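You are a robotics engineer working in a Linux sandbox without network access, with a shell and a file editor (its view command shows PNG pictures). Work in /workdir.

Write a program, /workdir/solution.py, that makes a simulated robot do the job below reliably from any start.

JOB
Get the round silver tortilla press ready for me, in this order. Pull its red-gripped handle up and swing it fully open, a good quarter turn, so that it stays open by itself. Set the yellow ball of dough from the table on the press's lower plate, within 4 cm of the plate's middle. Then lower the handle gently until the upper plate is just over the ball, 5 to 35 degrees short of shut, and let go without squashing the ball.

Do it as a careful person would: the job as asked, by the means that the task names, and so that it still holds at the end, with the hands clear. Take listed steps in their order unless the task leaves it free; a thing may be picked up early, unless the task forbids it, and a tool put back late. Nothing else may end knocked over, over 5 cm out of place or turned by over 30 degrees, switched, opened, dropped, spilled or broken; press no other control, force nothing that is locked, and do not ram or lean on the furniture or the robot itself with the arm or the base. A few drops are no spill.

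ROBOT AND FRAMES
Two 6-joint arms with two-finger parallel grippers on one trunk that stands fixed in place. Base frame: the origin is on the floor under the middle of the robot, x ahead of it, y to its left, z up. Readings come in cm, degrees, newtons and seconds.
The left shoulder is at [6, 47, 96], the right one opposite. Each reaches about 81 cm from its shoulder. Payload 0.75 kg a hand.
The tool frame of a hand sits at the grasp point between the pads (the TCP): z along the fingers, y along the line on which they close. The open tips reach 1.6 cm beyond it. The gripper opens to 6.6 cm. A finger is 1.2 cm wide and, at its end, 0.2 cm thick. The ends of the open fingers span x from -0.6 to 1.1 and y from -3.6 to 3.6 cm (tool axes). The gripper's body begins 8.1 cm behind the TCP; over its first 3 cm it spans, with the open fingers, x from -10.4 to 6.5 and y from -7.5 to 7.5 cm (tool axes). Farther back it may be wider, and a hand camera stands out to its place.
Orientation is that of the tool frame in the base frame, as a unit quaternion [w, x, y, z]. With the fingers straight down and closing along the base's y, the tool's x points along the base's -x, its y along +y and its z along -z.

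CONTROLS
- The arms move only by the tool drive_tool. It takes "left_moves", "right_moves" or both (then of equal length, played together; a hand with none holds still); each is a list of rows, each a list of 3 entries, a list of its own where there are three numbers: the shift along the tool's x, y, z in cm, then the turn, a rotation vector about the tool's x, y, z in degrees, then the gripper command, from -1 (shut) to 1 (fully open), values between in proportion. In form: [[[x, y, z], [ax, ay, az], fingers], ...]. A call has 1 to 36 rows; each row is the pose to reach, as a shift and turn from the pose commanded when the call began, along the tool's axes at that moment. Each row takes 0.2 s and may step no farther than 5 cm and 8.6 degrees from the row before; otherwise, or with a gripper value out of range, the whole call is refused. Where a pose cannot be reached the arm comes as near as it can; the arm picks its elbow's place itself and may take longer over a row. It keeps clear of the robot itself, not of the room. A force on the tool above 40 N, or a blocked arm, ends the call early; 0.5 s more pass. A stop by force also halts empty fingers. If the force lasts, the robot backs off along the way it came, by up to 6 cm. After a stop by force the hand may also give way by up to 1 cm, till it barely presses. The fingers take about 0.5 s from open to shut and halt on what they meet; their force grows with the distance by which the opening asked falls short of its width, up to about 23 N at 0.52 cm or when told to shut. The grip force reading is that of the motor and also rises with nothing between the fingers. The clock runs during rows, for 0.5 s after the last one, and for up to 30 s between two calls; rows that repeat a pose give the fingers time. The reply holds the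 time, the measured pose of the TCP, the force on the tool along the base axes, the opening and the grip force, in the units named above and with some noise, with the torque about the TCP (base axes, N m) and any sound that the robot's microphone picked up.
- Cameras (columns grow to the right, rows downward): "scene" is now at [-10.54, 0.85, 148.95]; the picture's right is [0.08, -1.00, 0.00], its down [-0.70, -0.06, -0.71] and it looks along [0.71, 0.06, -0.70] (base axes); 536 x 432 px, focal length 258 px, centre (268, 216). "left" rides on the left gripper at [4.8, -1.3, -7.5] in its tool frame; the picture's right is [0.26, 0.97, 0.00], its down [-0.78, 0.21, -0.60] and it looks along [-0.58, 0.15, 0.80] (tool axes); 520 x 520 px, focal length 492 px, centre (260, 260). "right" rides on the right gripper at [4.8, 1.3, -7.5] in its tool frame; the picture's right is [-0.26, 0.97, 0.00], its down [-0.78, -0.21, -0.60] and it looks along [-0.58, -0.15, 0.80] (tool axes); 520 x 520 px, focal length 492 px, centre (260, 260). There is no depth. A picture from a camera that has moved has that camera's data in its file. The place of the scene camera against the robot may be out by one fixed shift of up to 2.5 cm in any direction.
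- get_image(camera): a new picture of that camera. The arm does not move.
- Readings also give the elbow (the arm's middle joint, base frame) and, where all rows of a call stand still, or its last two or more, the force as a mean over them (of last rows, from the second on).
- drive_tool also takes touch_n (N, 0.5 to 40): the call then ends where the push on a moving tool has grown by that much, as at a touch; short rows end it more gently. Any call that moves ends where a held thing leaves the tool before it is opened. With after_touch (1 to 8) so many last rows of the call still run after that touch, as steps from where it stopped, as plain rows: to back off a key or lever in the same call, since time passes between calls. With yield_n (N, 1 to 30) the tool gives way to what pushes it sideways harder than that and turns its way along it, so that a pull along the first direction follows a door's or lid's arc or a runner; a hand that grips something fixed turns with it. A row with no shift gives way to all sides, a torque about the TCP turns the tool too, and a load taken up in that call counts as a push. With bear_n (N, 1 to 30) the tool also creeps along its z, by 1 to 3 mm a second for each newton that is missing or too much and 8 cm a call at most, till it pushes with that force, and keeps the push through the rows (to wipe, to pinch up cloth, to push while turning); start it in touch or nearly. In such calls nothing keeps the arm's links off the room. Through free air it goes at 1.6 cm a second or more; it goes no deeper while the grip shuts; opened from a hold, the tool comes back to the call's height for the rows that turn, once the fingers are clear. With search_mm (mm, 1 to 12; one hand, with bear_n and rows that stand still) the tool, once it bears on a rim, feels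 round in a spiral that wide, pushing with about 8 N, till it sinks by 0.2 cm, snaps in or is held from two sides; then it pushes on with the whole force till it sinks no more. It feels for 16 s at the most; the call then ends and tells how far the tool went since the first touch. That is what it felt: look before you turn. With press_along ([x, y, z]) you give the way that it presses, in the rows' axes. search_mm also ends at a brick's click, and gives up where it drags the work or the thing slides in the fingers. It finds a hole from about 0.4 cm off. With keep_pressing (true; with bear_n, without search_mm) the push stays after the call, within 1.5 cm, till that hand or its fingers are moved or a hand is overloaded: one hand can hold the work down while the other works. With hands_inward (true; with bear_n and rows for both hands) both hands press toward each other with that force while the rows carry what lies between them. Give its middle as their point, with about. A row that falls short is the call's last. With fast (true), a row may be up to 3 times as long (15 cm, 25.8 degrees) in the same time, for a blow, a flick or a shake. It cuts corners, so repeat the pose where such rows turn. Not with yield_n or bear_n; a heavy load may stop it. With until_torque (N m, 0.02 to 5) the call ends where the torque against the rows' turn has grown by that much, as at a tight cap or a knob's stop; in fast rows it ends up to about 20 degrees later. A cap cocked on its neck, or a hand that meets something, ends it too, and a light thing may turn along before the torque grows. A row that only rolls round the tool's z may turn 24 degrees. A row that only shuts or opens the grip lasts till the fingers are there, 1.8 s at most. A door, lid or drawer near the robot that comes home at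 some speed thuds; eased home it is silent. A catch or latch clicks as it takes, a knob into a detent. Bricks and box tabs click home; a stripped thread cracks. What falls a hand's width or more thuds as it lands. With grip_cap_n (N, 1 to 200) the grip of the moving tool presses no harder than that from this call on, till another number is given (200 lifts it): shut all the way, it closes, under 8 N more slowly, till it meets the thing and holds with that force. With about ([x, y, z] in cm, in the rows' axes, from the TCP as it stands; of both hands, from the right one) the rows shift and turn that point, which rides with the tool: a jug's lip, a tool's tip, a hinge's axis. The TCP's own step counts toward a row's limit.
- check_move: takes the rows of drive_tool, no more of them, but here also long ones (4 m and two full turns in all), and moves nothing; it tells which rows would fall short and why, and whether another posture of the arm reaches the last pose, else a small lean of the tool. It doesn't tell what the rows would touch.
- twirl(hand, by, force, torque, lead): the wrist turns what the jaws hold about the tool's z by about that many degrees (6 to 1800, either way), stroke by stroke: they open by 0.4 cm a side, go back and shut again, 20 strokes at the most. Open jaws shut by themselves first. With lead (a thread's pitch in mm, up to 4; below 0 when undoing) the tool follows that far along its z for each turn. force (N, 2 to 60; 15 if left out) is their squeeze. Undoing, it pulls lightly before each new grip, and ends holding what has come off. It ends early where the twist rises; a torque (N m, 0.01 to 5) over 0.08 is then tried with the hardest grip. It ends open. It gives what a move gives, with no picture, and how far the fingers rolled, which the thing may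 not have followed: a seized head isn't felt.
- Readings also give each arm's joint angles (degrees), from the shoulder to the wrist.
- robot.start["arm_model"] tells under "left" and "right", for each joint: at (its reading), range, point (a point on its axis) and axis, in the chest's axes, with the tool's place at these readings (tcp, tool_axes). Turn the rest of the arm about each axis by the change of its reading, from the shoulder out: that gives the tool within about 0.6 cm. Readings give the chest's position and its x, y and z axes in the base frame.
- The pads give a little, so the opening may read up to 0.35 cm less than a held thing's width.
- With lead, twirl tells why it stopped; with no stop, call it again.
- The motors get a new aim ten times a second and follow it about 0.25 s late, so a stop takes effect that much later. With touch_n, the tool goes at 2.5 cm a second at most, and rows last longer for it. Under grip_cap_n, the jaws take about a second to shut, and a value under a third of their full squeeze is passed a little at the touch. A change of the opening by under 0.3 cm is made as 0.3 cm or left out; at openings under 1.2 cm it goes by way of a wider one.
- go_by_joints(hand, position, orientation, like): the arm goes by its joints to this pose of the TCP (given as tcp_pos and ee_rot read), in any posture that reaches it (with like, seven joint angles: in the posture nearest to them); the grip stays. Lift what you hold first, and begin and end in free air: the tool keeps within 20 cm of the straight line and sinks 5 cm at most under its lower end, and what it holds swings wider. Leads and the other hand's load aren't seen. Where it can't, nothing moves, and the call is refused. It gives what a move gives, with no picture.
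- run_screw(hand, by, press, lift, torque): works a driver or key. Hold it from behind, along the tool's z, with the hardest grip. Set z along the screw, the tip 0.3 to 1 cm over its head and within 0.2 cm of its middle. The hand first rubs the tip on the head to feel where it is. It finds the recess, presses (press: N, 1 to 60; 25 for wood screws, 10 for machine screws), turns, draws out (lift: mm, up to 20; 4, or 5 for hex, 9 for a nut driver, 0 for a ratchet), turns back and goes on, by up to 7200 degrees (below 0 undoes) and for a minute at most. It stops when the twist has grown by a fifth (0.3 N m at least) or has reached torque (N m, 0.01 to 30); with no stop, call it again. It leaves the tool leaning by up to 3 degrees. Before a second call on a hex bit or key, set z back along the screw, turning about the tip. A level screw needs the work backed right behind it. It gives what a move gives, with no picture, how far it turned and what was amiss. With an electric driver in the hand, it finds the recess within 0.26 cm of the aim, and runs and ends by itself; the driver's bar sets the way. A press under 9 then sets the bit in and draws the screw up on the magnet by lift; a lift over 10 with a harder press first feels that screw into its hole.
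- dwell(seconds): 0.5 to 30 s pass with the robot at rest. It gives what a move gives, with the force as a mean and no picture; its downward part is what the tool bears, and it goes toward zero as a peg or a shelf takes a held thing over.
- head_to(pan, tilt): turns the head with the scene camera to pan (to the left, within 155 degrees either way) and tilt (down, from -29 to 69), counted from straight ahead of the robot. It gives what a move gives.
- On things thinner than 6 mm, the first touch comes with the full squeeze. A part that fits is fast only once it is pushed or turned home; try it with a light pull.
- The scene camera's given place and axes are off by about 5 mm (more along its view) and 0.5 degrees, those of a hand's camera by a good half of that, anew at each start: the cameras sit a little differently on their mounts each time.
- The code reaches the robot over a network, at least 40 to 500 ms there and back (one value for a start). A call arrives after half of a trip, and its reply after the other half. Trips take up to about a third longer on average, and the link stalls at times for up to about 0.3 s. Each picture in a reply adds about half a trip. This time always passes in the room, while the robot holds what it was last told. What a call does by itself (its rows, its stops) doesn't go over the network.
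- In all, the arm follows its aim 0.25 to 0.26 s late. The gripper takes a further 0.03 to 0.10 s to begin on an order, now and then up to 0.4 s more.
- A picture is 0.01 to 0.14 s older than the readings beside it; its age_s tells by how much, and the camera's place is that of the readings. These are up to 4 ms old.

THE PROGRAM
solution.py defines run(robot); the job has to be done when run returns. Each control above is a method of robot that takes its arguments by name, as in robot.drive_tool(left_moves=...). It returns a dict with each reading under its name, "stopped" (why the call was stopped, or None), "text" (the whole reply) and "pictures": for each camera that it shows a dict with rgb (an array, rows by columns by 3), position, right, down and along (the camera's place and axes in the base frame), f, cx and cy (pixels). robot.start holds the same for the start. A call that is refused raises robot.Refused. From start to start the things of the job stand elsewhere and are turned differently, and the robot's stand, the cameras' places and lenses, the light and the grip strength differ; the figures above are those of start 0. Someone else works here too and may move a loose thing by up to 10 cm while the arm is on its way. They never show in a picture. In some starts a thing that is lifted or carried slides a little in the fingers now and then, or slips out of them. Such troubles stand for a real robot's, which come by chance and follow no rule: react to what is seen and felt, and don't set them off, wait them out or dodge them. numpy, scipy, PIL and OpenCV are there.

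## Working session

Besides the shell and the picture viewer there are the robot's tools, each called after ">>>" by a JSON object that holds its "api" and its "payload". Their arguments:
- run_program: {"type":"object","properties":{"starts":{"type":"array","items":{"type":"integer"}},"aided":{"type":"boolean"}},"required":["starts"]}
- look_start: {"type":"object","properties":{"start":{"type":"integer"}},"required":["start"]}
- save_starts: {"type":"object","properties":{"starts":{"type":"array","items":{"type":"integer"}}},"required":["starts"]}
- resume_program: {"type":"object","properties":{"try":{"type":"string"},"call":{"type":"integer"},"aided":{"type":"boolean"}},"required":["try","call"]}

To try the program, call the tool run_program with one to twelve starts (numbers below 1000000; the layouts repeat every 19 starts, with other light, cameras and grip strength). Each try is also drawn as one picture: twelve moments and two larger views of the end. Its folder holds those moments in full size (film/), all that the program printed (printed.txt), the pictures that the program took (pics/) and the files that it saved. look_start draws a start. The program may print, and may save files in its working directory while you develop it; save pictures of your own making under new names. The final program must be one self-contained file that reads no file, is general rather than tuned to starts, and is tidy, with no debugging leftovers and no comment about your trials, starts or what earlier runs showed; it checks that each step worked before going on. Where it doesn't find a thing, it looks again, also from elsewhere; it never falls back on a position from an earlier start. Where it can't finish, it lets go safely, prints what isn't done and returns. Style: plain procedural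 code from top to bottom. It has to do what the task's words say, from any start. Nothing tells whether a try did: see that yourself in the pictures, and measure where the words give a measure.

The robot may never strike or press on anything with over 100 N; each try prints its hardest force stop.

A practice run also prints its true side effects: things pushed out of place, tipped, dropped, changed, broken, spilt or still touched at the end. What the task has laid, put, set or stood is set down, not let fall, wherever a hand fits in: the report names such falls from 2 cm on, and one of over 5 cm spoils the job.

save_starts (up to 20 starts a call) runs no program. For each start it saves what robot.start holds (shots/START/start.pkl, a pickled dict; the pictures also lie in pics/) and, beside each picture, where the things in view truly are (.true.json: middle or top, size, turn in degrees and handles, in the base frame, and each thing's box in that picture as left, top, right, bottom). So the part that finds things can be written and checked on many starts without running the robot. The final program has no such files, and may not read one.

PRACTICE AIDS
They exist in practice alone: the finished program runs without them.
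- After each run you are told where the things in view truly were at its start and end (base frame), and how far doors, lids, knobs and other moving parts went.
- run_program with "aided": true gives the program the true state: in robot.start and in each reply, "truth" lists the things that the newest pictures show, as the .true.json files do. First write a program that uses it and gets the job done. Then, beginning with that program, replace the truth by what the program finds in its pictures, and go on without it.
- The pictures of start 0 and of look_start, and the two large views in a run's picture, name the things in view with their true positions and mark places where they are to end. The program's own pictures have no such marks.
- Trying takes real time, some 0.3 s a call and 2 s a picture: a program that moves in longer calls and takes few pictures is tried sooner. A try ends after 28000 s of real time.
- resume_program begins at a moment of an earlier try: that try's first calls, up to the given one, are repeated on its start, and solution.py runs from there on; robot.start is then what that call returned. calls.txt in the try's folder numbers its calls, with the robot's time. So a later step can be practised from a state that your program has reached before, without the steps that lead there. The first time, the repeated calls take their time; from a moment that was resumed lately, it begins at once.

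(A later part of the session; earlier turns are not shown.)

```bash
cd /workdir; cat solution.py | tail -60; ls dev; cat dev/build.sh
```

```text
            other_merit, other = plan_pick(press, ball, clearing)
            if other_merit > merit + 1.8:
                place, rot = clearing, other
        if rot is None:
            raise NotDone("the ball is out of reach")
        held = take_ball(rig, press, ball, rot, 5.5 if misses else 3.8)
        misses = misses + 1 if held is None else 0
        if held is not None:
            carry_ball(rig, press, ball, place, rot, held)
    raise NotDone("the ball isn't on the plate")


# ---------------------------------------------------------------- the job

def work_through(rig):
    """Do the steps in their order. Gives None, or the words for what is left undone."""
    steps = [("open the press", open_press), ("set the ball on the plate", load_press),
             ("lower the handle", lower_lever)]
    for number, (_, step) in enumerate(steps):
        try:
            step(rig)
        except (NotDone, rig.robot.Refused) as problem:
            return f"{', '.join(name for name, _ in steps[number:])}. Reason: {problem}"
    return None


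def run(robot):
    rig = SimpleNamespace(robot=robot, reading=robot.start, view=None, press=None, shift={}, sighted=set(),
                          failed=[], aim={}, jaws={}, camera_error={})
    for hand in SIDE:
        rig.aim[hand], rig.jaws[hand] = tool_pose(rig, hand), 1.0
        rig.camera_error[hand] = camera_error(as_arrays(robot.start["pictures"][hand]), *tool_pose(rig, hand),
                                              hand, opening(rig, hand))
    for _ in range(2):
        undone = work_through(rig)
        if undone is None:
            print(f"Done: the ball is on the plate and the handle rests {rig.press.angle:.0f} degrees short of shut.")
            return
    for hand in SIDE:
        with suppress(NotDone):
            park(rig, hand)
    print(f"Not done: {undone}.")

def run(robot):
    robot.drive_tool(right_moves=[[[0, 0, 0], [0, 0, 0], -1]])
    rig = SimpleNamespace(robot=robot, reading=robot.start, view=None, press=None, shift={}, sighted=set(),
                          failed=[], aim={}, jaws={}, camera_error={})
    for hand in SIDE:
        rig.aim[hand], rig.jaws[hand] = tool_pose(rig, hand), 1.0
        rig.camera_error[hand] = np.zeros(3)
    rig.jaws["right"] = -1
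    pos, rot = tool_pose(rig, "right")
    settle(rig, "right", pos + [0, 0, 6.5], rot)
    T = {t["name"]: t for t in robot.get_image(camera="right")["truth"]}
    print(T.get("masa ball"))
    set_jaws(rig, "right", [1] * 5)
    back_off(rig, "right")
    T = {t["name"]: t for t in robot.get_image(camera="right")["truth"]}
    print(T.get("masa ball"))
    print(work_through(rig))
__pycache__
aik.py
build.sh
devtail.py
fingers.py
fitdim.py
kin.py
lg.sh
lib.py
mont.py
ov.py
p1_base.py
p2_vision.py
p3_plan.py
p4_move.py
p5_steps.py
pk.py
show.py
study.py
summ.py
t_ball.py
t_ball2.py
t_carry.py
t_clear.py
t_force.py
t_fric.py
t_grip.py
t_hand.py
t_lp.py
t_map.py
t_near.py
t_near2.py
t_pass.py
t_plan.py
t_plan2.py
t_plan3.py
t_plan4.py
t_press.py
t_press2.py
t_prof.py
t_re.py
t_sag.py
t_scene.py
t_tip.py
t_z.py
vis.py
#!/bin/bash
cd /workdir/dev
cat p1_base.py p2_vision.py p3_plan.py p4_move.py p5_steps.py > vis.py
if [ "$1" = final ]; then cp vis.py ../solution.py; else cat vis.py devtail.py > ../solution.py; fi
python3 -m py_compile ../solution.py && wc -l vis.py
```

```bash
cd /workdir/dev; cat p1_base.py p2_vision.py
```

```text
"""Open the tortilla press, set the dough ball on its plate and lower the handle onto it.

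Lengths are in cm and angles in degrees. The scene camera gives the rough places and checks
each step; the hand cameras guide the last centimetres of each grasp.
"""
import itertools
from contextlib import suppress
from functools import partial
from types import SimpleNamespace

import cv2
import numpy as np
from scipy.ndimage import map_coordinates
from scipy.optimize import least_squares
from scipy.spatial.transform import Rotation

# The press in its own frame: origin on the table under the plate's middle, x along the hinge,
# y toward the handle. The parts of the lever are given as they lie when it is shut.
TABLE_Z = 76.0
BASE = np.array([[-8.5, -12.8, 0.0], [8.5, 12.4, 1.1]])
PLATE_RADIUS = 8.5
PLATE_Z = 2.8
LID_Z = 4.2
PIVOT = np.array([0.0, -10.3, 4.0])
GRIP = np.array([0.0, 16.0, 7.3])
GRIP_SLOPE = 9.5
GRIP_LENGTH = 9.0
GRIP_RADIUS = 1.28
FULLY_OPEN = 105.0
UPRIGHT = 83.0  # from about 10 degrees below this, the lever falls shut by its weight
ON_BALL = 17.0

# The ball has a flat top and bottom and is widest at its middle.
BALL_RADIUS = 2.35
BALL_END_RADIUS = 1.77
BALL_HALF_HEIGHT = 1.6
BALL_TIPPED = 70.0

# Places for the ball's middle in the press's frame: its goal, and a spot well clear of the hinge.
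ON_PLATE = np.array([0.0, 0.0, PLATE_Z + BALL_HALF_HEIGHT])
CLEARING = np.array([3.0, -31.0, BALL_HALF_HEIGHT])

# The robot. SIDE is the sign of an arm's y, and BODY holds balls (x, y, z, radius) that cover
# an open hand in its tool frame.
SIDE = {"left": 1, "right": -1}
UPPER_ARM = np.hypot(6.0, 30.0)
UPPER_ARM_BEND = np.arctan2(6.0, 30.0)
FOREARM = 30.0
HAND_LENGTH = 19.97
JAW_SPAN = 6.6
BODY = np.array(
    [(0, y * 3.4, 1.2, 0.5) for y in (-1, 1)]
    + [(0, y * 4.0, -1.5, 1.3) for y in (-1, 1)]
    + [(x * 1.2, y * 4.7, -5.0, 1.5) for x in (-1, 1) for y in (-1, 1)]
    + [(0, y, -9.0, 2.4) for y in (-6, -3, 0, 3, 6)]
    + [(4.8, y, -8.5, 2.0) for y in (-1.0, 1.0)]
    + [(x, 0, -11.5, 2.6) for x in (-5.0, -9.2)]
    + [(0, 0, z, 3.5) for z in (-13, -17, -20)])
DOWN = np.diag([-1.0, 1.0, -1.0])

# Where a thing lies in the tool frame while the hand camera looks at it, and once it is held.
GRIP_LOOKS = np.array([[-4.0, 0.0, 10.0], [-0.5, 0.0, 4.5]])
GRIP_HELD = np.array([0.0, 0.0, -1.0])
BALL_LOOKS = np.array([[-5.0, 0.0, 12.0], [-1.0, 0.0, 5.5], [0.3, 0.0, 2.4]])
BALL_HELD = np.array([0.3, 0.0, 0.8])
TABLE_LOOK = np.array([-12.0, -2.5, 30.0])

GRIP_SQUEEZE = 10.0
BALL_SQUEEZE = 4.0
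HOVER = 1.5
RETREAT = 7.0
SAG = np.array([0.1, 0.0, 0.7])
HEAD_VIEWS = [(0, 52), (-14, 46), (14, 58), (-25, 60), (0, 36), (28, 48), (0, 68)]
SEARCH_SPOTS = [(0, -2, 0), (0, -19, 0), (0, -34, 0), (-10, -20, 0), (10, -26, 0), (0, -45, 0), (0, 12, 0)]


class NotDone(Exception):
    """A step that could not be finished."""


# ---------------------------------------------------------------- geometry

def turn(axis, degrees):
    """Rotation matrices about one axis, for an angle or an array of angles."""
    angle = np.radians(np.asarray(degrees, float))
    i = "xyz".index(axis)
    j, k = (i + 1) % 3, (i + 2) % 3
    rot = np.zeros(angle.shape + (3, 3))
    rot[..., i, i] = 1.0
    rot[..., j, j] = rot[..., k, k] = np.cos(angle)
    rot[..., k, j] = np.sin(angle)
    rot[..., j, k] = -np.sin(angle)
    return rot


def rotate(rot, vector):
    return (rot @ np.asarray(vector, float)[..., None])[..., 0]


def inverse(rot):
    return np.swapaxes(rot, -1, -2)


def norm(vector):
    return np.sqrt(np.einsum("...i,...i", vector, vector))


def as_vector(rot):
    return Rotation.from_matrix(rot).as_rotvec(degrees=True)


def as_matrix(vector):
    return Rotation.from_rotvec(vector, degrees=True).as_matrix()


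def ring(radius, z, count=32):
    angle = np.linspace(0, 2 * np.pi, count, endpoint=False)
    return np.c_[radius * np.cos(angle), radius * np.sin(angle), np.full(count, z)]


def swung(points, angle):
    """Points of the lever, in the press's frame, when it is opened by this angle."""
    return PIVOT + rotate(turn("x", angle), np.asarray(points) - PIVOT)


def from_press(press, points):
    return press.origin + rotate(turn("z", press.yaw), points)


def to_press(press, points):
    return (points - press.origin) @ turn("z", press.yaw)


def grip_axes(press, angle):
    """The grip's axes in the base frame; y runs along it to its free end."""
    return turn("z", press.yaw) @ turn("x", np.asarray(angle) + GRIP_SLOPE)


# ---------------------------------------------------------------- the arm as a model

def shoulder(hand):
    return np.array([6.0, 47.0 * SIDE[hand], 96.0])


def forward(hand, joints):
    """The tool's place and axes for six joint angles."""
    pan, lift, bend, roll, pitch, spin = np.moveaxis(joints, -1, 0)
    sign = -SIDE[hand]
    upper = turn("z", sign * pan) @ turn("y", lift)
    fore = upper @ turn("y", bend)
    rot = fore @ turn("z", sign * roll) @ turn("y", pitch) @ turn("z", sign * spin)
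    wrist = shoulder(hand) + upper @ [6.0, 0.0, 30.0] + FOREARM * fore[..., 2]
    return wrist + HAND_LENGTH * rot[..., 2], rot


def posture(hand, pos, rot):
    """Joint angles for a tool pose, with the wrist's and the elbow's places."""
    wrist = pos - HAND_LENGTH * rot[..., 2]
    x, y, z = np.moveaxis(wrist - shoulder(hand), -1, 0)
    span = np.clip(np.sqrt(x * x + y * y + z * z), 5.0, UPPER_ARM + FOREARM - 1e-3)
    pan, slope = np.degrees(np.arctan2(y, x)), np.arctan2(np.hypot(x, y), z)
    at_shoulder = np.arccos((UPPER_ARM ** 2 + span ** 2 - FOREARM ** 2) / (2 * UPPER_ARM * span))
    at_wrist = np.arccos((FOREARM ** 2 + span ** 2 - UPPER_ARM ** 2) / (2 * FOREARM * span))
    lift = np.degrees(slope - at_shoulder - UPPER_ARM_BEND)
    fore_slope = np.degrees(slope + at_wrist)
    fore = turn("z", pan) @ turn("y", fore_slope)
    rest = inverse(fore) @ rot
    roll = np.degrees(np.arctan2(rest[..., 1, 2], rest[..., 0, 2]))
    pitch = np.degrees(np.arccos(np.clip(rest[..., 2, 2], -1, 1)))
    spin = np.degrees(np.arctan2(rest[..., 2, 1], -rest[..., 2, 0]))
    sign = -SIDE[hand]
    joints = np.stack([sign * pan, lift, fore_slope - lift, sign * roll, pitch, sign * spin], -1)
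    return joints, wrist, wrist - FOREARM * fore[..., 2]


def ease(hand, pos, rot):
    """How easily the arm follows a path (last axis), in cm or the like; below 0 it can't."""
    joints, wrist, _ = posture(hand, pos, rot)
    _, lift, bend, roll, pitch, spin = np.moveaxis(joints, -1, 0)
    margins = [(59.7 - norm(wrist - shoulder(hand))) / 1.8, (69 - lift) / 2.5, (165 - bend) / 4,
               (pitch - 12) / 4, (124 - pitch) / 3, (170 - abs(roll)) / 6, (170 - abs(spin)) / 6]
    jump = abs(np.diff(joints, axis=-2)).max(axis=(-1, -2), initial=0)
    return np.where(jump > 100, -9.0, np.min(margins, axis=(0, -1)))


def box_distance(points, low, high):
    return np.sqrt(sum((points[..., i] - np.clip(points[..., i], low[i], high[i])) ** 2 for i in range(3)))


def disc_distance(points, low, high):
    outside = np.maximum(norm(points[..., :2]) - PLATE_RADIUS, 0)
    return np.sqrt(outside ** 2 + (points[..., 2] - np.clip(points[..., 2], low, high)) ** 2)


def press_distance(local, angle):
    """Distance of points in the press's frame from the press without its handle."""
    lever = (local - PIVOT) @ turn("x", angle) + PIVOT
    return np.min([box_distance(local, *BASE), disc_distance(local, 0, PLATE_Z),
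                   box_distance(local, [-4.2, -11.8, 0], [4.2, -8.8, 7.0]),
                   disc_distance(lever, PLATE_Z, LID_Z + 0.2),
                   box_distance(lever, [-2.2, -11.0, 4.0], [2.2, 6.0, 5.6])], axis=0)


def clearance(hand, pos, rot, press, angle, purpose):
    """Free space round hand and forearm at each pose.

    At the "handle" the fingers may be at the handle, and at the "ball" their tips may be near the
    table. To "carry" adds the ball. On "travel" the hand also keeps above what stands behind the press.
    """
    _, wrist, elbow = posture(hand, pos, rot)
    body = np.vstack([BODY, [*BALL_HELD, BALL_RADIUS]]) if purpose == "carry" else BODY
    forearm = wrist[..., None, :] + np.linspace(0.2, 1, 5)[:, None] * (elbow - wrist)[..., None, :]
    points = np.concatenate([pos[..., None, :] + body[:, :3] @ inverse(rot), forearm], axis=-2)
    radii = np.r_[body[:, 3], np.full(5, 3.5)]
    local = to_press(press, points)
    gaps = [local[..., 2], press_distance(local, angle), box_distance(points, [-50, -80, 0], [18, 80, 84])]
    if purpose != "handle":
        along = ((local - PIVOT) @ turn("x", angle) + PIVOT - GRIP) @ turn("x", GRIP_SLOPE)
        gaps.append(box_distance(along, [0, -10, 0], [0, GRIP_LENGTH / 2, 0]) - GRIP_RADIUS)
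    if purpose == "travel":
        behind = points - press.origin
        gaps.append(box_distance(behind, [15, -99, 0], [99, 99, 11]))
        gaps.append(box_distance(behind, [27, -99, 0], [99, 99, 45]))
    gaps = np.array(gaps) - radii
    if purpose == "ball":
        gaps[0, ..., :4] += 3.0
        gaps[1, ..., :4] = 2 * gaps[1, ..., :4] + 0.8
    if purpose == "carry":
        gaps[:2, ..., [0, 1, len(BODY)]] += 1.0
    return gaps.min(axis=(0, -1))


# ---------------------------------------------------------------- pictures

def project(pic, points):
    offset = np.asarray(points, float) - pic["position"]
    depth = np.maximum(offset @ pic["along"], 0.5)
    return np.stack([pic["cx"] + pic["f"] * (offset @ pic["right"]) / depth,
                     pic["cy"] + pic["f"] * (offset @ pic["down"]) / depth], -1)


def on_level(pic, pixels, z):
    """Where the rays through these pixels meet the height z."""
    pixels = np.asarray(pixels, float)
    ray = (pic["along"] + (pixels[..., :1] - pic["cx"]) / pic["f"] * pic["right"]
           + (pixels[..., 1:] - pic["cy"]) / pic["f"] * pic["down"])
    return pic["position"] + ray * ((z - pic["position"][2]) / ray[..., 2])[..., None]


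def sample(image, pixels, outside=0.0):
    return map_coordinates(image, [pixels[..., 1] - 0.5, pixels[..., 0] - 0.5], order=1, cval=outside)


def shrunk(pic, factor):
    small = cv2.resize(np.asarray(pic["rgb"]), None, fx=1 / factor, fy=1 / factor, interpolation=cv2.INTER_AREA)
    return dict(pic, rgb=small, **{key: pic[key] / factor for key in ("f", "cx", "cy")})


def log_colours(pic, blur):
    smooth = cv2.GaussianBlur(np.asarray(pic["rgb"], np.float32), (0, 0), blur)
    return np.moveaxis(np.log(smooth + 10.0), -1, 0)


def redness(pic, blur):
    red, green, blue = log_colours(pic, blur)
    return red - green - 1.5 * abs(green - blue)


def yellowness(pic, blur):
    red, green, blue = log_colours(pic, blur)
    return green - blue - 1.5 * abs(red - green)


def edge_normals(pixels):
    """Unit normals of a line of pixels, to the right as the line runs."""
    way = np.gradient(pixels, axis=-2)
    return way[..., ::-1] * [1, -1] / norm(way)[..., None]


def refine(score, start, spreads, axes=np.eye(3)):
    """Climb a score by ever finer random tries. score takes the tries and their spread."""
    rng, best = np.random.default_rng(0), np.asarray(start, float)
    for spread in spreads:
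        tries = best + np.vstack([np.zeros(len(best)), spread * rng.normal(size=(150, len(best))) @ axes])
        scores = score(tries, spread)
        best = tries[np.argmax(scores)]
    return best, scores.max()


def press_edges():
    """Short strokes (from, to) along the edges of the base, the plate and the lever."""
    def strokes(corners, counts):
        pairs = zip(corners, np.roll(corners, -1, axis=0), counts)
        line = np.vstack([np.linspace(a, b, n, endpoint=False) for a, b, n in pairs])
        return np.stack([line, np.roll(line, -1, axis=0)], axis=1)

    (x0, y0, _), (x1, y1, z) = BASE
    base = strokes(np.array([[x0, y0, z], [x1, y0, z], [x1, y1, z], [x0, y1, z]]), [14, 20, 14, 20])
    plate = strokes(ring(PLATE_RADIUS, PLATE_Z, 40), [1] * 40)
    lid = strokes(ring(PLATE_RADIUS, LID_Z, 40), [1] * 40)
    rod = np.linspace([0, 6.0, 5.6], [0, 11.5, 6.55], 6)
    rod = np.vstack([np.stack([rod[:-1], rod[1:]], axis=1) + [x, 0, 0] for x in (-0.7, 0.7)])
    return np.vstack([base, plate]), np.vstack([lid, rod])


def press_clues(pic, blur):
    """Pictures of what tells the press: slopes of light and colour, redness, and glare that hides edges."""
    r, g, b = log_colours(pic, blur)
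    red = np.clip(redness(pic, 0.7) / 0.6, 0, 1)
    glare = np.clip((np.min(log_colours(pic, 1.0), axis=0) - 5.48) / 0.07, 0, 1)
    return [np.gradient(0.6 * g), np.gradient(1.5 * (r - b))], red, glare


def press_match(pic, clues, guesses):
    """How well each guess (x, y, yaw, lever angle) agrees with the edges and the red in a picture."""
    def pixels(points):
        origin = np.c_[guesses[:, :2], np.full(len(guesses), TABLE_Z)]
        return project(pic, origin[:, None] + points @ inverse(turn("z", guesses[:, 2])))

    def lever(points):
        return PIVOT + (points.reshape(-1, 3) - PIVOT) @ inverse(turn("x", guesses[:, 3]))

    slopes, red, glare = clues
    fixed, moving = press_edges()
    ends = np.concatenate([pixels(fixed.reshape(-1, 3)), pixels(lever(moving))], axis=1)
    middle, way = (ends[:, ::2] + ends[:, 1::2]) / 2, ends[:, 1::2] - ends[:, ::2]
    way /= norm(way)[..., None] + 1e-9
    strength = 0.0
    for by_row, by_column in slopes:
        dv, du = sample(by_row, middle), sample(by_column, middle)
        across, along = du * way[..., 1] - dv * way[..., 0], du * way[..., 0] + dv * way[..., 1]
        strength = strength + across ** 2 - along ** 2
    strength = np.sqrt(np.maximum(strength, 0))
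    edges = np.maximum(strength / (strength + 0.03), 0.25 * sample(glare, middle)).mean(axis=1)

    spots = [(x, y, 0) for x in (0, -2.8, 2.8) for y in np.linspace(-3.9, 3.9, 7)] + [(0, -5.3, 0), (0, 5.3, 0)]
    seen = sample(red, pixels(lever(GRIP + rotate(turn("x", GRIP_SLOPE), spots))))
    return edges + 0.3 * (seen[:, :7].mean(axis=1) - seen[:, 7:21].mean(axis=1) - 0.5 * seen[:, 21:].mean(axis=1))


def find_press(pic, known=None):
    """The press and its lever's angle in a picture of the scene camera, or None.

    A known press is taken to stand where it stood, unless the picture clearly shows otherwise.
    """
    coarse, fine = press_clues(pic, 1.5), press_clues(pic, 0.9)
    count, _, stats, centres = cv2.connectedComponentsWithStats((fine[1] > 0.55).astype(np.uint8))
    yaws = np.arange(-180, 180, 4.0) if known is None else known.yaw + np.arange(-20, 21, 2.0)
    angles = np.arange(0, FULLY_OPEN + 1, 7.5 if known is None else 2.5)
    yaw, angle = (grid.ravel() for grid in np.meshgrid(yaws, angles))
    grip = rotate(turn("z", yaw), swung(GRIP, angle))
    guesses = [np.empty((0, 4))]
    if known is not None:
        guesses.append(np.c_[np.tile(known.origin[:2], (len(yaw), 1)), yaw, angle])
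    for i in range(1, count):
        origin = on_level(pic, centres[i] + 0.5, TABLE_Z + grip[:, 2]) - grip
        area = stats[i, cv2.CC_STAT_AREA] * (norm(origin + grip - pic["position"]) / pic["f"]) ** 2
        likely = (area > 7) & (area < 60) & (abs(origin[:, 0] - 42) < 22) & (abs(origin[:, 1]) < 25)
        if known is not None:
            likely &= norm(origin[:, :2] - known.origin[:2]) < 15
        guesses.append(np.c_[origin[:, :2], yaw, angle][likely])
    guesses = np.vstack(guesses)
    if not len(guesses):
        return None

    def match(tries, _, clues=fine):
        beyond = np.maximum(abs(tries[:, 3] - FULLY_OPEN / 2) - FULLY_OPEN / 2 - 2, 0)
        score = press_match(pic, clues, tries) - 0.01 * beyond
        if known is None:
            return score
        turned = np.maximum(abs(tries[:, 2] - known.yaw) - 0.5, 0)
        shifted = np.maximum(norm(tries[:, :2] - known.origin[:2]) - 0.5, 0)
        return score - np.minimum(0.02 * turned + 0.05 * shifted, 0.12) - 0.008 * turned

    ranked = guesses[np.argsort(-match(guesses, None, coarse))]
    fits = [refine(match, guess, np.geomspace(1.0, 0.08, 7), np.diag([0.7, 0.7, 2, 2.5])) for guess in ranked[:4]]
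    (x, y, yaw, angle), score = max(fits, key=lambda fit: fit[1])
    if score < 0.5:
        return None
    if known is not None and abs(yaw - known.yaw) < 3:
        yaw = known.yaw
    return SimpleNamespace(origin=np.array([x, y, TABLE_Z]), yaw=yaw, angle=angle if angle > 4 else 0.0)


def locate_press(pic, press):
    """The press where a hand camera sees it, given where it is expected; or None."""
    pic = shrunk(pic, 4)
    clues, steps = press_clues(pic, 1.0), np.arange(-5, 5.1, 0.4)
    guesses = [*press.origin[:2], press.yaw, press.angle] + np.array(
        list(itertools.product(steps, steps, (-4, 0, 4), [0])))
    scores = press_match(pic, clues, guesses)
    (x, y, _, _), score = refine(lambda tries, _: press_match(pic, clues, tries), guesses[np.argmax(scores)],
                                 np.geomspace(1.0, 0.1, 5), np.diag([0.3, 0.3, 1.5, 0]))
    if score < np.median(scores) + 0.12:
        return None
    return SimpleNamespace(origin=np.array([x, y, TABLE_Z]), yaw=press.yaw, angle=press.angle)


def ball_match(pic, places, hidden=None):
    """How much yellower than its surroundings a ball at each place looks."""
    middle = project(pic, places)
    size = BALL_RADIUS * pic["f"] / np.maximum((places - pic["position"]) @ pic["along"], 3.0)
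    blur = float(np.clip(np.median(size) / 12, 0.7, 2.5))
    yellow, light = yellowness(pic, blur), log_colours(pic, blur)[1]
    if hidden is not None:
        yellow[hidden] = np.nan

    def values(image, radius, count):
        return sample(image, middle[:, None] + size[:, None, None] * ring(radius, 0, count)[:, :2], np.nan)

    def quantile(rows, share):
        seen = np.isfinite(rows).sum(axis=1)
        value = np.sort(rows, axis=1)[np.arange(len(rows)), (share * np.maximum(seen - 1, 0)).astype(int)]
        return np.where(seen >= 0.4 * rows.shape[1], value, np.nan)

    inner = np.hstack([values(yellow, 0.25, 5), values(yellow, 0.62, 12)])
    outer = values(yellow, 1.4, 24)
    darker = quantile(values(light, 1.4, 12), 0.5) - quantile(values(light, 0.4, 7), 0.7)
    score = quantile(inner, 0.15) - quantile(outer, 0.85) - 0.5 * np.maximum(darker - 0.15, 0)
    return np.nan_to_num(score, nan=-1.0)


def rest_height(press, places):
    """Height of the ball's middle where it rests at these places: on table, base or lower plate."""
    local = to_press(press, places)
    on_base = np.all((local[..., :2] > BASE[0, :2]) & (local[..., :2] < BASE[1, :2]), axis=-1)
    floor = np.where(norm(local[..., :2]) < PLATE_RADIUS, PLATE_Z, np.where(on_base, BASE[1, 2], 0.0))
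    return press.origin[2] + floor + BALL_HALF_HEIGHT


def find_ball(pic, press, hidden=None):
    """The ball's middle in a picture of the table round the press, or None."""
    x, y = np.meshgrid(np.arange(-17, 20, 0.4), np.arange(-52, 22, 0.4))
    places = press.origin + np.c_[x.ravel(), y.ravel(), np.zeros(x.size)]
    places[:, 2] = rest_height(press, places)
    score = ball_match(pic, places, hidden)
    best = np.argmax(score)
    if score[best] < 0.08:
        return None
    near = (norm(places[:, :2] - places[best, :2]) < 2) & (score > 0.6 * score[best])
    return np.r_[places[near, :2].mean(axis=0), places[best, 2]]


def finger_mask(pic, pos, rot, opening):
    """The pixels that the hand's own fingers cover, with a margin."""
    mask = np.zeros(pic["rgb"].shape[:2], np.uint8)
    for side in (-1, 1):
        corners = [(x, side * (opening / 2 + y), z)
                   for z, xs, ys in ((1.7, (-0.6, 0.7), (0, 0.25)), (-4.5, (-2.6, 2.8), (0, 2.6)))
                   for x in xs for y in ys]
        pixels = project(pic, pos + np.array(corners) @ rot.T)
        cv2.fillConvexPoly(mask, cv2.convexHull(np.round(pixels).astype(np.int32)), 1)
    return cv2.dilate(mask, np.ones((35, 35), np.uint8)) > 0


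def outline(mask, hidden, seed):
    """Free boundary pixels of the patch of a mask that most overlaps the convex polygon seed."""
    mask = cv2.morphologyEx(mask.astype(np.uint8), cv2.MORPH_OPEN, np.ones((5, 5), np.uint8))
    count, labels = cv2.connectedComponents(mask)
    wanted = cv2.fillConvexPoly(np.zeros_like(mask), cv2.convexHull(np.round(seed).astype(np.int32)), 1)
    overlap = np.bincount(labels[wanted > 0], minlength=count + 1)[1:]
    if overlap.max() < 150:
        return np.empty((0, 2))
    patch = (labels == 1 + np.argmax(overlap)).astype(np.uint8)
    contours, _ = cv2.findContours(patch, cv2.RETR_EXTERNAL, cv2.CHAIN_APPROX_NONE)
    points = max(contours, key=len)[:, 0]
    inside = np.all((points > 3) & (points < np.array(mask.shape[::-1]) - 4), axis=1)
    return points[inside & ~hidden[points[:, 1], points[:, 0]]][::2] + 0.5


def fit_outline(pic, points, shape, start, doubt):
    """Fit a convex shape, whose first parameters are its place, to boundary pixels.

    Gives the parameters and the share of the pixels that fit.
    """
    def misses(values):
        corners = project(pic, shape(values))
        corners = corners[cv2.convexHull(corners.astype(np.float32), returnPoints=False)[:, 0]]
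        sides = np.roll(corners, -1, axis=0) - corners
        normals = np.c_[sides[:, 1], -sides[:, 0]] / norm(sides)[:, None]
        return (points @ normals.T - (corners * normals).sum(axis=1)).max(axis=1) + 0.5

    values, blur = start, max(4.0, 0.13 * pic["f"] / norm(start[:3] - pic["position"]))
    for loss, scale in (("soft_l1", 1.5 * blur), ("cauchy", 0.5 * blur)):
        values = least_squares(lambda v: np.r_[misses(v), 4 * (v - start) / doubt], values,
                               loss=loss, f_scale=scale, x_scale=doubt, max_nfev=40).x
    return values, np.mean(abs(misses(values)) < blur)


def locate_grip(pic, hidden, middle, axes, doubt):
    """The grip's middle and axes from a hand camera, given where it is expected; or None."""
    octagon = ring(GRIP_RADIUS, 0, 8) @ turn("z", 22.5)
    corners = np.vstack([octagon[:, [0, 2, 1]] + [0, end * GRIP_LENGTH / 2, 0] for end in (-1, 1)])

    def leaning(values):
        return axes @ as_matrix([values[3], 0, values[4]])

    def shape(values):
        return values[:3] + corners @ leaning(values).T

    seed = project(pic, middle + np.vstack([corners + [x, 0, z] for x in (-doubt, doubt)
                                            for z in (-doubt, doubt)]) @ axes.T)
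    points = outline(redness(pic, 1.0) > 0.3, hidden, seed)
    if len(points) < 60:
        return None
    aside = (points.mean(axis=0) - project(pic, middle)) * ((middle - pic["position"]) @ pic["along"]) / pic["f"]
    for shift in (np.zeros(3), aside @ [pic["right"], pic["down"]], -2.5 * axes[:, 1], 2.5 * axes[:, 1]):
        values, share = fit_outline(pic, points, shape, np.r_[middle + shift, 0, 0], np.r_[[doubt] * 3, 4, 4])
        if share > 0.7 and norm(values[:3] - middle) < 4 * doubt + 1 and norm(values[3:]) < 25:
            return values[:3], leaning(values)
    return None


def locate_ball(pic, hidden, middle, doubt):
    """The ball's middle from a hand camera, given where it is expected; or None. It may lie on its side."""
    red, green, blue = log_colours(pic, 1.0)
    colours = np.where(hidden, np.nan, [0.5 * green, 2 * (green - blue), 3 * (red - green)])
    upright = np.vstack([ring(BALL_RADIUS, 0), *(ring(BALL_END_RADIUS, z * BALL_HALF_HEIGHT) for z in (-1, 1))])
    sight = middle - pic["position"]

    def outline_match(shape, places, spread):
        pixels = project(pic, places[0] + shape)
        hull = cv2.convexHull(pixels.astype(np.float32), returnPoints=False)[:, 0]
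        hull = np.r_[hull, hull[0]]
        way = np.r_[0, np.cumsum(norm(np.diff(pixels[hull], axis=0)))]
        rim = np.stack([np.interp(np.linspace(0, way[-1], 80), way, c) for c in shape[hull].T], -1)
        pixels = project(pic, places[:, None] + rim)
        gap = max(0.7 * spread * pic["f"] / norm(sight), 2.0) * edge_normals(pixels[0])
        step = np.stack([sample(c, pixels - gap, np.nan) - sample(c, pixels + gap, np.nan) for c in colours], -1)
        yellower = step[..., 1] - step[..., 2]
        match = norm(step) / (norm(step) + 0.12) + 0.5 * yellower / (abs(yellower) + 0.2)
        strayed = 0.05 * (norm(places - middle) / doubt) ** 2
        return np.nansum(match, axis=1) / np.maximum(np.isfinite(match).sum(axis=1), 40) - strayed

    def best_fit(shapes):
        fits = [refine(partial(outline_match, shape), start, np.geomspace(0.4, 0.02, 8), axes)
                for shape in shapes for start in starts]
        return max(fits, key=lambda fit: fit[1])

    steps = np.linspace(-doubt, doubt, 21)
    places = middle + np.array(list(itertools.product(steps, steps, (-1, 0, 1))))
    starts = middle, places[np.argmax(ball_match(pic, places, hidden))]
    axes = np.array([pic["right"], pic["down"], 0.7 * sight / BALL_RADIUS])
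    found, match = best_fit([upright])
    other, other_match = best_fit(upright @ turn("x", BALL_TIPPED) @ turn("z", np.arange(0, 360, 30)))
    if other_match > match + 0.06:
        found, match = other, other_match
    return found if match > 0.7 and abs(found[2] - middle[2]) < 4.5 else None


def camera_error(pic, pos, rot, hand, opening):
    """How far a hand camera is from its given place, in the tool frame, judged by its open fingers."""
    light = np.log(cv2.GaussianBlur(np.max(pic["rgb"], axis=2).astype(np.float32), (0, 0), 1.2) + 10)
    edges, sides = [], []
    for side in (-1, 1):
        corners = np.array([[1.57, 0.52, -1.0], [0.84, 0.02, 1.62], [-0.17, 0, 1.62], [-0.69, 0, -2.0]])
        corners[3, 0] -= 0.24 * side * SIDE[hand]
        corners[:, 1] = side * (corners[:, 1] + opening / 2)
        edges += list(np.linspace(corners[:-1], corners[1:], 12, axis=1)[:, 1:-1])
        sides += [-side] * 3

    def contrast(errors, spread):
        pixels = project(pic, pos + (np.array(edges) - errors[:, None, None]) @ rot.T)
        gap = max(30 * spread, 1.2) * np.array(sides)[:, None, None] * edge_normals(pixels)
        step = sample(light, pixels + gap, np.nan) - sample(light, pixels - gap, np.nan)
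        return np.nan_to_num(step).clip(-1, 1).mean(axis=(1, 2))

    error, match = refine(contrast, np.zeros(3), np.geomspace(0.3, 0.01, 9))
    return error if match > 0.25 and norm(error) < 1.3 else np.zeros(3)
```

```bash
cd /workdir/dev; cat p3_plan.py p4_move.py
```

```text
# ---------------------------------------------------------------- planning

def line(start, end, step, degrees=6.0):
    """Poses on the straight way from one pose to another, without the first."""
    twist = as_vector(start[1].T @ end[1])
    count = int(max(norm(end[0] - start[0]) / step, norm(twist) / degrees)) + 1
    shares = np.linspace(0, 1, count + 1)[1:]
    return start[0] + np.outer(shares, end[0] - start[0]), start[1] @ as_matrix(np.outer(shares, twist))


def spaced(pos, rot, step, degrees=6.0):
    """Poses picked from a fine path so that no step is much longer than given."""
    turned = norm(as_vector(inverse(rot[:-1]) @ rot[1:]))
    way = np.r_[0, np.cumsum(np.maximum(norm(np.diff(pos, axis=0)) / step, turned / degrees))]
    shares = np.linspace(0, 1, int(way[-1]) + 4)[1:]
    shares = shares - 0.04 * np.sin(2 * np.pi * shares)
    picks = np.minimum(np.searchsorted(way, shares * way[-1]), len(way) - 1)
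    return pos[picks], rot[picks]


def plan_travel(hand, start, goal, press):
    """Poses from one pose to another, joint by joint, round whatever is in the way; or None."""
    rng = np.random.default_rng(0)
    first, last = posture(hand, *start)[0], posture(hand, *goal)[0]
    vias = [(first + last) / 2]
    for spread in (0.3, 0.6, 1.0):
        vias += list(vias[0] + spread * rng.normal(size=(50, 6)) * [25, 25, 25, 25, 25, 15])
    vias = np.clip(vias, [-30, -60, 30, -170, 14, -170], [90, 66, 160, 170, 122, 170])

    def paths(vias, count):
        s = np.linspace(0, 1, count)[:, None]
        bulge = vias[:, None] - (first + last) / 2
        return forward(hand, first + s * (last - first) + 4 * s * (1 - s) * bulge)

    pos, rot = paths(vias, 25)
    free = clearance(hand, pos, rot, press, press.angle, "travel")
    wanted = np.minimum.reduce([np.full(free.shape, 6.0), free[:, :1] + 0.3 * norm(pos - pos[:, :1]),
                                free[:, -1:] + 0.3 * norm(pos - pos[:, -1:])])
    lack = (wanted - free).max(axis=1)
    outside = np.maximum(np.max(-pos[..., 1] * SIDE[hand], axis=1) - 25, 0)
    best = np.argmin(30 * (lack + outside) + norm(np.diff(pos, axis=1)).sum(axis=1))
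    if lack[best] > 3:
        return None
    pos, rot = paths(vias[best:best + 1], 600)
    return spaced(pos[0], rot[0], 2.8)


def on_grip(press, hold, angles):
    """Tool poses that hold the grip at these angles of the lever.

    A hold is (swing round the grip, lean along it, roll, place along it, drift). The drift is swing
    that is added on the way up, with the grip turning between the fingers; it lengthens the reach.
    """
    swing, lean, roll, along, drift = np.moveaxis(np.asarray(hold, float)[..., None], -2, 0)
    angles = np.atleast_1d(angles)
    axes = grip_axes(press, angles)
    swing = swing + drift * np.clip((angles - 20) / (UPRIGHT - 20), 0, 1)
    rot = axes @ turn("y", -swing) @ turn("x", -lean) @ DOWN @ turn("z", roll + 90)
    middle = from_press(press, swung(GRIP, angles))
    return middle + along[..., None] * axes[..., 1] - rotate(rot, GRIP_HELD), rot


def lever_angle(press, hold, pos):
    """The lever's angle when a hand that holds it is at this place."""
    angles = np.arange(-10, 120, 0.25)
    return angles[np.argmin(norm(on_grip(press, hold, angles)[0] - pos))]


def plan_stroke(hand, press, end, marks):
    """The merit of the hold that takes the lever to this angle with most to spare, and that hold or None.

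    marks are (hold, bonus) pairs that favour or shun the holds like them. All holds are from the side,
    with one finger under the grip.
    """
    lowering = end < press.angle
    holds = np.array(list(itertools.product(np.arange(30, 91, 7.5), np.arange(-25, 16, 5), (0, 180),
                                            (-2.7, -1.3, 0, 1.5), (0, 20, 40, 55, 70, 85))))
    if lowering:
        holds = holds[(holds[:, 0] >= 45) & (holds[:, 3] <= 0)]
    stroke = np.linspace(press.angle, end, 12)
    angles = np.r_[stroke[0], stroke[0], stroke, stroke[-1]]
    backs = np.vstack([GRIP_LOOKS, np.zeros((len(stroke), 3)), [0, 0, RETREAT]])
    pos, rot = on_grip(press, holds, angles)
    pos = pos - rotate(rot, backs)
    spare = ease(hand, pos, rot)
    fit = spare > 0
    if fit.any():
        free = [clearance(hand, pos[fit, i], rot[fit, i], press, angle, "handle") for i, angle in enumerate(angles)]
        spare[fit] = np.minimum(spare[fit], np.min(free, axis=0) - 1.4)
    liking = ((0.012 if lowering else 0.003) * holds[:, 0] - 0.01 * abs(holds[:, 1])
              - 0.07 * abs(holds[:, 3]) - 0.01 * holds[:, 4] * np.maximum(45 / holds[:, 0], 1) ** 2)
    for hold, bonus in marks:
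        liking += bonus * (norm((holds - hold) / [16, 11, 90, 3, 60]) < 1)
    merit = np.where(spare > 0, np.minimum(spare, 2.0) + liking, -np.inf)
    return merit.max(), tuple(holds[np.argmax(merit)]) if np.any(spare > 0) else None


def plan_carry(press, ball, grasp, place):
    """A way for the held ball, level, to over a place: round the open lever, low, and inside the table's edge.

    Gives its merit and the tool's places and axes, or None. The way has five corners (x, y, z, turn).
    """
    begin, end = (np.r_[to_press(press, spot + [0, 0, HOVER]), 0] for spot in (ball, place))
    blend = np.maximum(1 - abs(np.linspace(0, 4, 33)[:, None] - np.arange(5)), 0)
    corners = np.linspace(begin, end, 5)
    if begin[1] < PIVOT[1] < end[1]:
        squared = -10 - np.degrees(np.arctan2(grasp[1, 2], grasp[0, 2]))
        corners[1:4, :3] = [(begin[0] - 4, min(begin[1], -27), begin[2]), (-12, -23, end[2]), (-12, -4, end[2])]
        corners[2:, 3] = squared

    def ways(tries):
        way = blend @ tries.reshape(-1, 5, 4)
        rot = turn("z", way[..., 3]) @ grasp
        return way, from_press(press, way[..., :3]) - rotate(rot, BALL_HELD), rot

    def merit(tries, _):
        way, pos, rot = ways(tries)
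        tight = np.maximum(1.6 - clearance("right", pos, rot, press, press.angle, "carry"), 0)
        strained = np.maximum(1.3 - ease("right", pos, rot), 0)
        drop = way[..., 2] + press.origin[2] - rest_height(press, from_press(press, way[..., :3]))
        risk = 0.015 + 0.0015 * drop ** 2 + 0.03 * np.maximum(-way[..., 0] - 11.5, 0) ** 2
        steps = norm(np.diff(way, axis=1) * [1, 1, 1, 0.2])
        return -(tight ** 2).max(axis=1) - 0.1 * (tight ** 2).sum(axis=1) - strained - (risk[:, 1:] * steps).sum(axis=1)

    freedom = np.diag(np.r_[0, 0, 0, 0, 3, 3, 0.3, 10, 1, 3, 1, 10, 1, 2, 1, 10, 0, 0, 0, 10])
    best, score = refine(merit, corners.ravel(), np.geomspace(1.0, 0.1, 12), freedom)
    _, (pos,), (rot,) = ways(best)
    spare = min(ease("right", pos, rot), clearance("right", pos, rot, press, press.angle, "carry").min() - 0.3)
    return (score, pos, rot) if spare > 0 else None


def plan_pick(press, ball, place):
    """The merit of the best grasp of the ball by which it can be set at a place, and the tool's axes or None."""
    tilt, heading, roll = np.array(list(itertools.product((12, 24, 35, 46), range(0, 360, 15), (0, 180)))).T
    rot = turn("z", heading) @ turn("y", -tilt) @ DOWN @ turn("z", roll)
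    backs = np.vstack([BALL_LOOKS, BALL_HELD])
    rots = np.broadcast_to(rot[:, None], (len(rot), len(backs), 3, 3))
    pos = ball - rotate(rots, backs)
    spare = np.minimum(ease("right", pos, rots), clearance("right", pos, rots, press, press.angle, "ball").min(axis=1))
    liking = np.minimum(spare - 2.0, 0) + 0.3 * np.cos(np.radians(heading)) - 0.005 * abs(tilt - 26)
    best = (-np.inf, None)
    for kind in itertools.product(set(tilt), set(roll)):
        i = np.argmax(np.where((tilt == kind[0]) & (roll == kind[1]), liking, -np.inf))
        carry = plan_carry(press, ball, rot[i], place) if spare[i] > 0 and liking[i] > best[0] else None
        if carry and liking[i] + carry[0] > best[0]:
            best = (liking[i] + carry[0], rot[i])
    return best


def plan_look(press, spot):
    """A pose of the right hand from which its camera has a free view of the table round a spot."""
    tilt, heading = np.array(list(itertools.product(range(0, 41, 10), range(-60, 91, 15)))).T
    rot = turn("z", heading) @ turn("y", -tilt) @ DOWN
    pos = spot - rotate(rot, TABLE_LOOK)
    sight = to_press(press, np.linspace(pos, spot, 10)[:-2])
    spare = np.min([ease("right", pos[:, None], rot[:, None]), press_distance(sight, press.angle).min(axis=0) - 1,
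                    clearance("right", pos, rot, press, press.angle, "travel") - 3], axis=0)
    best = np.argmax(np.minimum(spare, 3) - 0.02 * tilt - 0.01 * abs(heading))
    return pos[best], rot[best]
# ---------------------------------------------------------------- moving

def tool_pose(rig, hand):
    w, x, y, z = rig.reading[hand + "_ee_rot"]
    return np.array(rig.reading[hand + "_tcp_pos"], float), Rotation.from_quat([x, y, z, w]).as_matrix()


def opening(rig, hand):
    return rig.reading[hand + "_gripper_width"]


def drive(rig, hand, pos, rot, jaws=None, **options):
    """Play one row for each pose. Tells whether the arm got through all of them."""
    jaws = np.broadcast_to(rig.jaws[hand] if jaws is None else jaws, len(pos))
    for first in range(0, len(pos), 22):
        part = slice(first, first + 22)
        here, axes = rig.aim[hand]
        rows = [[shift.tolist(), twist.tolist(), float(jaw)] for shift, twist, jaw
                in zip((pos[part] - here) @ axes, as_vector(axes.T @ rot[part]), jaws[part])]
        try:
            rig.reading = rig.robot.drive_tool(**{hand + "_moves": rows}, **options)
        except rig.robot.Refused:
            return False
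        rig.jaws[hand] = rows[-1][2]
        if rig.reading["stopped"] or "out of reach" in rig.reading["text"]:
            rig.aim[hand] = tool_pose(rig, hand)
            return False
        rig.aim[hand] = pos[part][-1], rot[part][-1]
    return True


def set_jaws(rig, hand, jaws, **options):
    """Move the fingers through these commands, one a row, while the hand stands still."""
    pos, rot = rig.aim[hand]
    return drive(rig, hand, np.tile(pos, (len(jaws), 1)), np.tile(rot, (len(jaws), 1, 1)), jaws, **options)


def lead(rig, hand):
    """By how much the command is ahead of the soft arm: a shift and a turn."""
    (pos, rot), (aim_pos, aim_rot) = tool_pose(rig, hand), rig.aim[hand]
    shift, twist = aim_pos - pos, as_vector(aim_rot @ rot.T)
    return shift / max(norm(shift) / 3.0, 1.0), as_matrix(twist / max(norm(twist) / 4.0, 1.0))


def glide(rig, hand, pos, rot, step=1.0):
    """Go straight to a pose, keeping the command's lead so that the hand itself gets there."""
    shift, twist = lead(rig, hand)
    return drive(rig, hand, *line(rig.aim[hand], (pos + shift, twist @ rot), step))


def settle(rig, hand, pos, rot, within=0.25, step=1.0):
    """Go straight to a pose and make up for what the arm falls short. Tells whether it is there."""
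    for _ in range(4):
        if norm(pos - tool_pose(rig, hand)[0]) < within or not glide(rig, hand, pos, rot, step):
            break
    return norm(pos - tool_pose(rig, hand)[0]) < within + 0.6


def back_off(rig, hand, distance=RETREAT):
    pos, rot = tool_pose(rig, hand)
    return glide(rig, hand, pos - distance * rot[:, 2], rot)


def follow(rig, hand, pos, rot):
    """Play a path, and take it up again where joint friction has set off a stop. Tells whether it got through."""
    holding = opening(rig, hand)
    for _ in range(3):
        if drive(rig, hand, pos, rot):
            return True
        here, axes = tool_pose(rig, hand)
        done = np.argmin(norm(pos - here) + norm(as_vector(axes.T @ rot)) / 10)
        if opening(rig, hand) < holding - 0.7 or norm(pos[done] - here) > 3:
            break
        join = line((here, axes), (pos[done], rot[done]), 0.7, 3.0)
        pos, rot = np.concatenate([join[0], pos[done + 1:]]), np.concatenate([join[1], rot[done + 1:]])
    return False


def travel(rig, hand, pos, rot, press):
    """Go to a pose through free air. Tells whether the hand is there."""
    for _ in range(3):
        way = plan_travel(hand, rig.aim[hand], (pos + SAG, rot), press)
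        if way is None:
            break
        if drive(rig, hand, *way):
            return True
        here, axes = tool_pose(rig, hand)
        glide(rig, hand, here + [0, 0, 3], axes)
    return False


def park(rig, hand):
    """Bring a hand to rest at the robot's side, out of the scene camera's view of the table."""
    rest = np.array([29.0, 45.0 * SIDE[hand], 110.0])
    if norm(tool_pose(rig, hand)[0] - rest) < 8:
        return
    unseen = SimpleNamespace(origin=np.array([45.0, 0.0, TABLE_Z]), yaw=0.0, angle=0.0)
    for _ in range(2):
        if travel(rig, hand, rest, DOWN, press_for(rig, hand) if rig.press else unseen):
            return
        back_off(rig, hand)
    raise NotDone(f"the {hand} arm can't get clear")


# ---------------------------------------------------------------- looking

def as_arrays(pic):
    return dict(pic, **{key: np.array(pic[key], float) for key in ("position", "right", "down", "along")})


def picture(rig, camera):
    return as_arrays(rig.robot.get_image(camera=camera)["pictures"][camera])


def hand_picture(rig, hand):
    """A picture from a hand's camera, with the camera's place put right, and the mask of the fingers."""
    pic, (pos, rot) = picture(rig, hand), tool_pose(rig, hand)
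    pic["position"] += rot @ rig.camera_error[hand]
    return pic, finger_mask(pic, pos, rot, opening(rig, hand))


def moved(press, shift):
    return SimpleNamespace(origin=press.origin + shift, yaw=press.yaw, angle=press.angle)


def press_for(rig, hand):
    """The press where this arm's readings place it, which is some cm from where the scene camera does."""
    return moved(rig.press, rig.shift[hand])


def survey(rig):
    """Get both arms out of the way and find the press, turning the head as needed. Gives the picture."""
    for hand in SIDE:
        park(rig, hand)
    for view in HEAD_VIEWS:
        if view != rig.view:
            rig.reading, rig.view = rig.robot.head_to(pan=view[0], tilt=view[1]), view
        pic = picture(rig, "scene")
        press = find_press(pic, rig.press)
        if press is not None:
            if rig.press is None or norm(press.origin - rig.press.origin) > 2.5:
                rig.shift, rig.sighted = {hand: np.zeros(3) for hand in SIDE}, set()
            rig.press = press
            return pic
    raise NotDone("the press can't be found")


def search_ball(rig):
    """Look over the table with the right hand's camera. Gives the ball in the press's frame."""
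    press = seen = press_for(rig, "right")
    for spot in SEARCH_SPOTS:
        if not travel(rig, "right", *plan_look(press, from_press(press, spot)), press):
            continue
        pic, hidden = hand_picture(rig, "right")
        seen = locate_press(pic, press) or seen
        ball = find_ball(pic, seen, hidden)
        if ball is not None and locate_ball(pic, hidden, ball, 1.0) is not None:
            return to_press(seen, ball)
    raise NotDone("the ball can't be found")


def grip_middle(press):
    return from_press(press, swung(GRIP, press.angle))


def see_grip(rig, hand, press, doubt):
    """The grip's middle as a hand's camera sees it, or None."""
    found = locate_grip(*hand_picture(rig, hand), grip_middle(press), grip_axes(press, press.angle), doubt)
    return found and found[0]


def see_ball(rig, expected, doubt):
    return locate_ball(*hand_picture(rig, "right"), expected, doubt)
```

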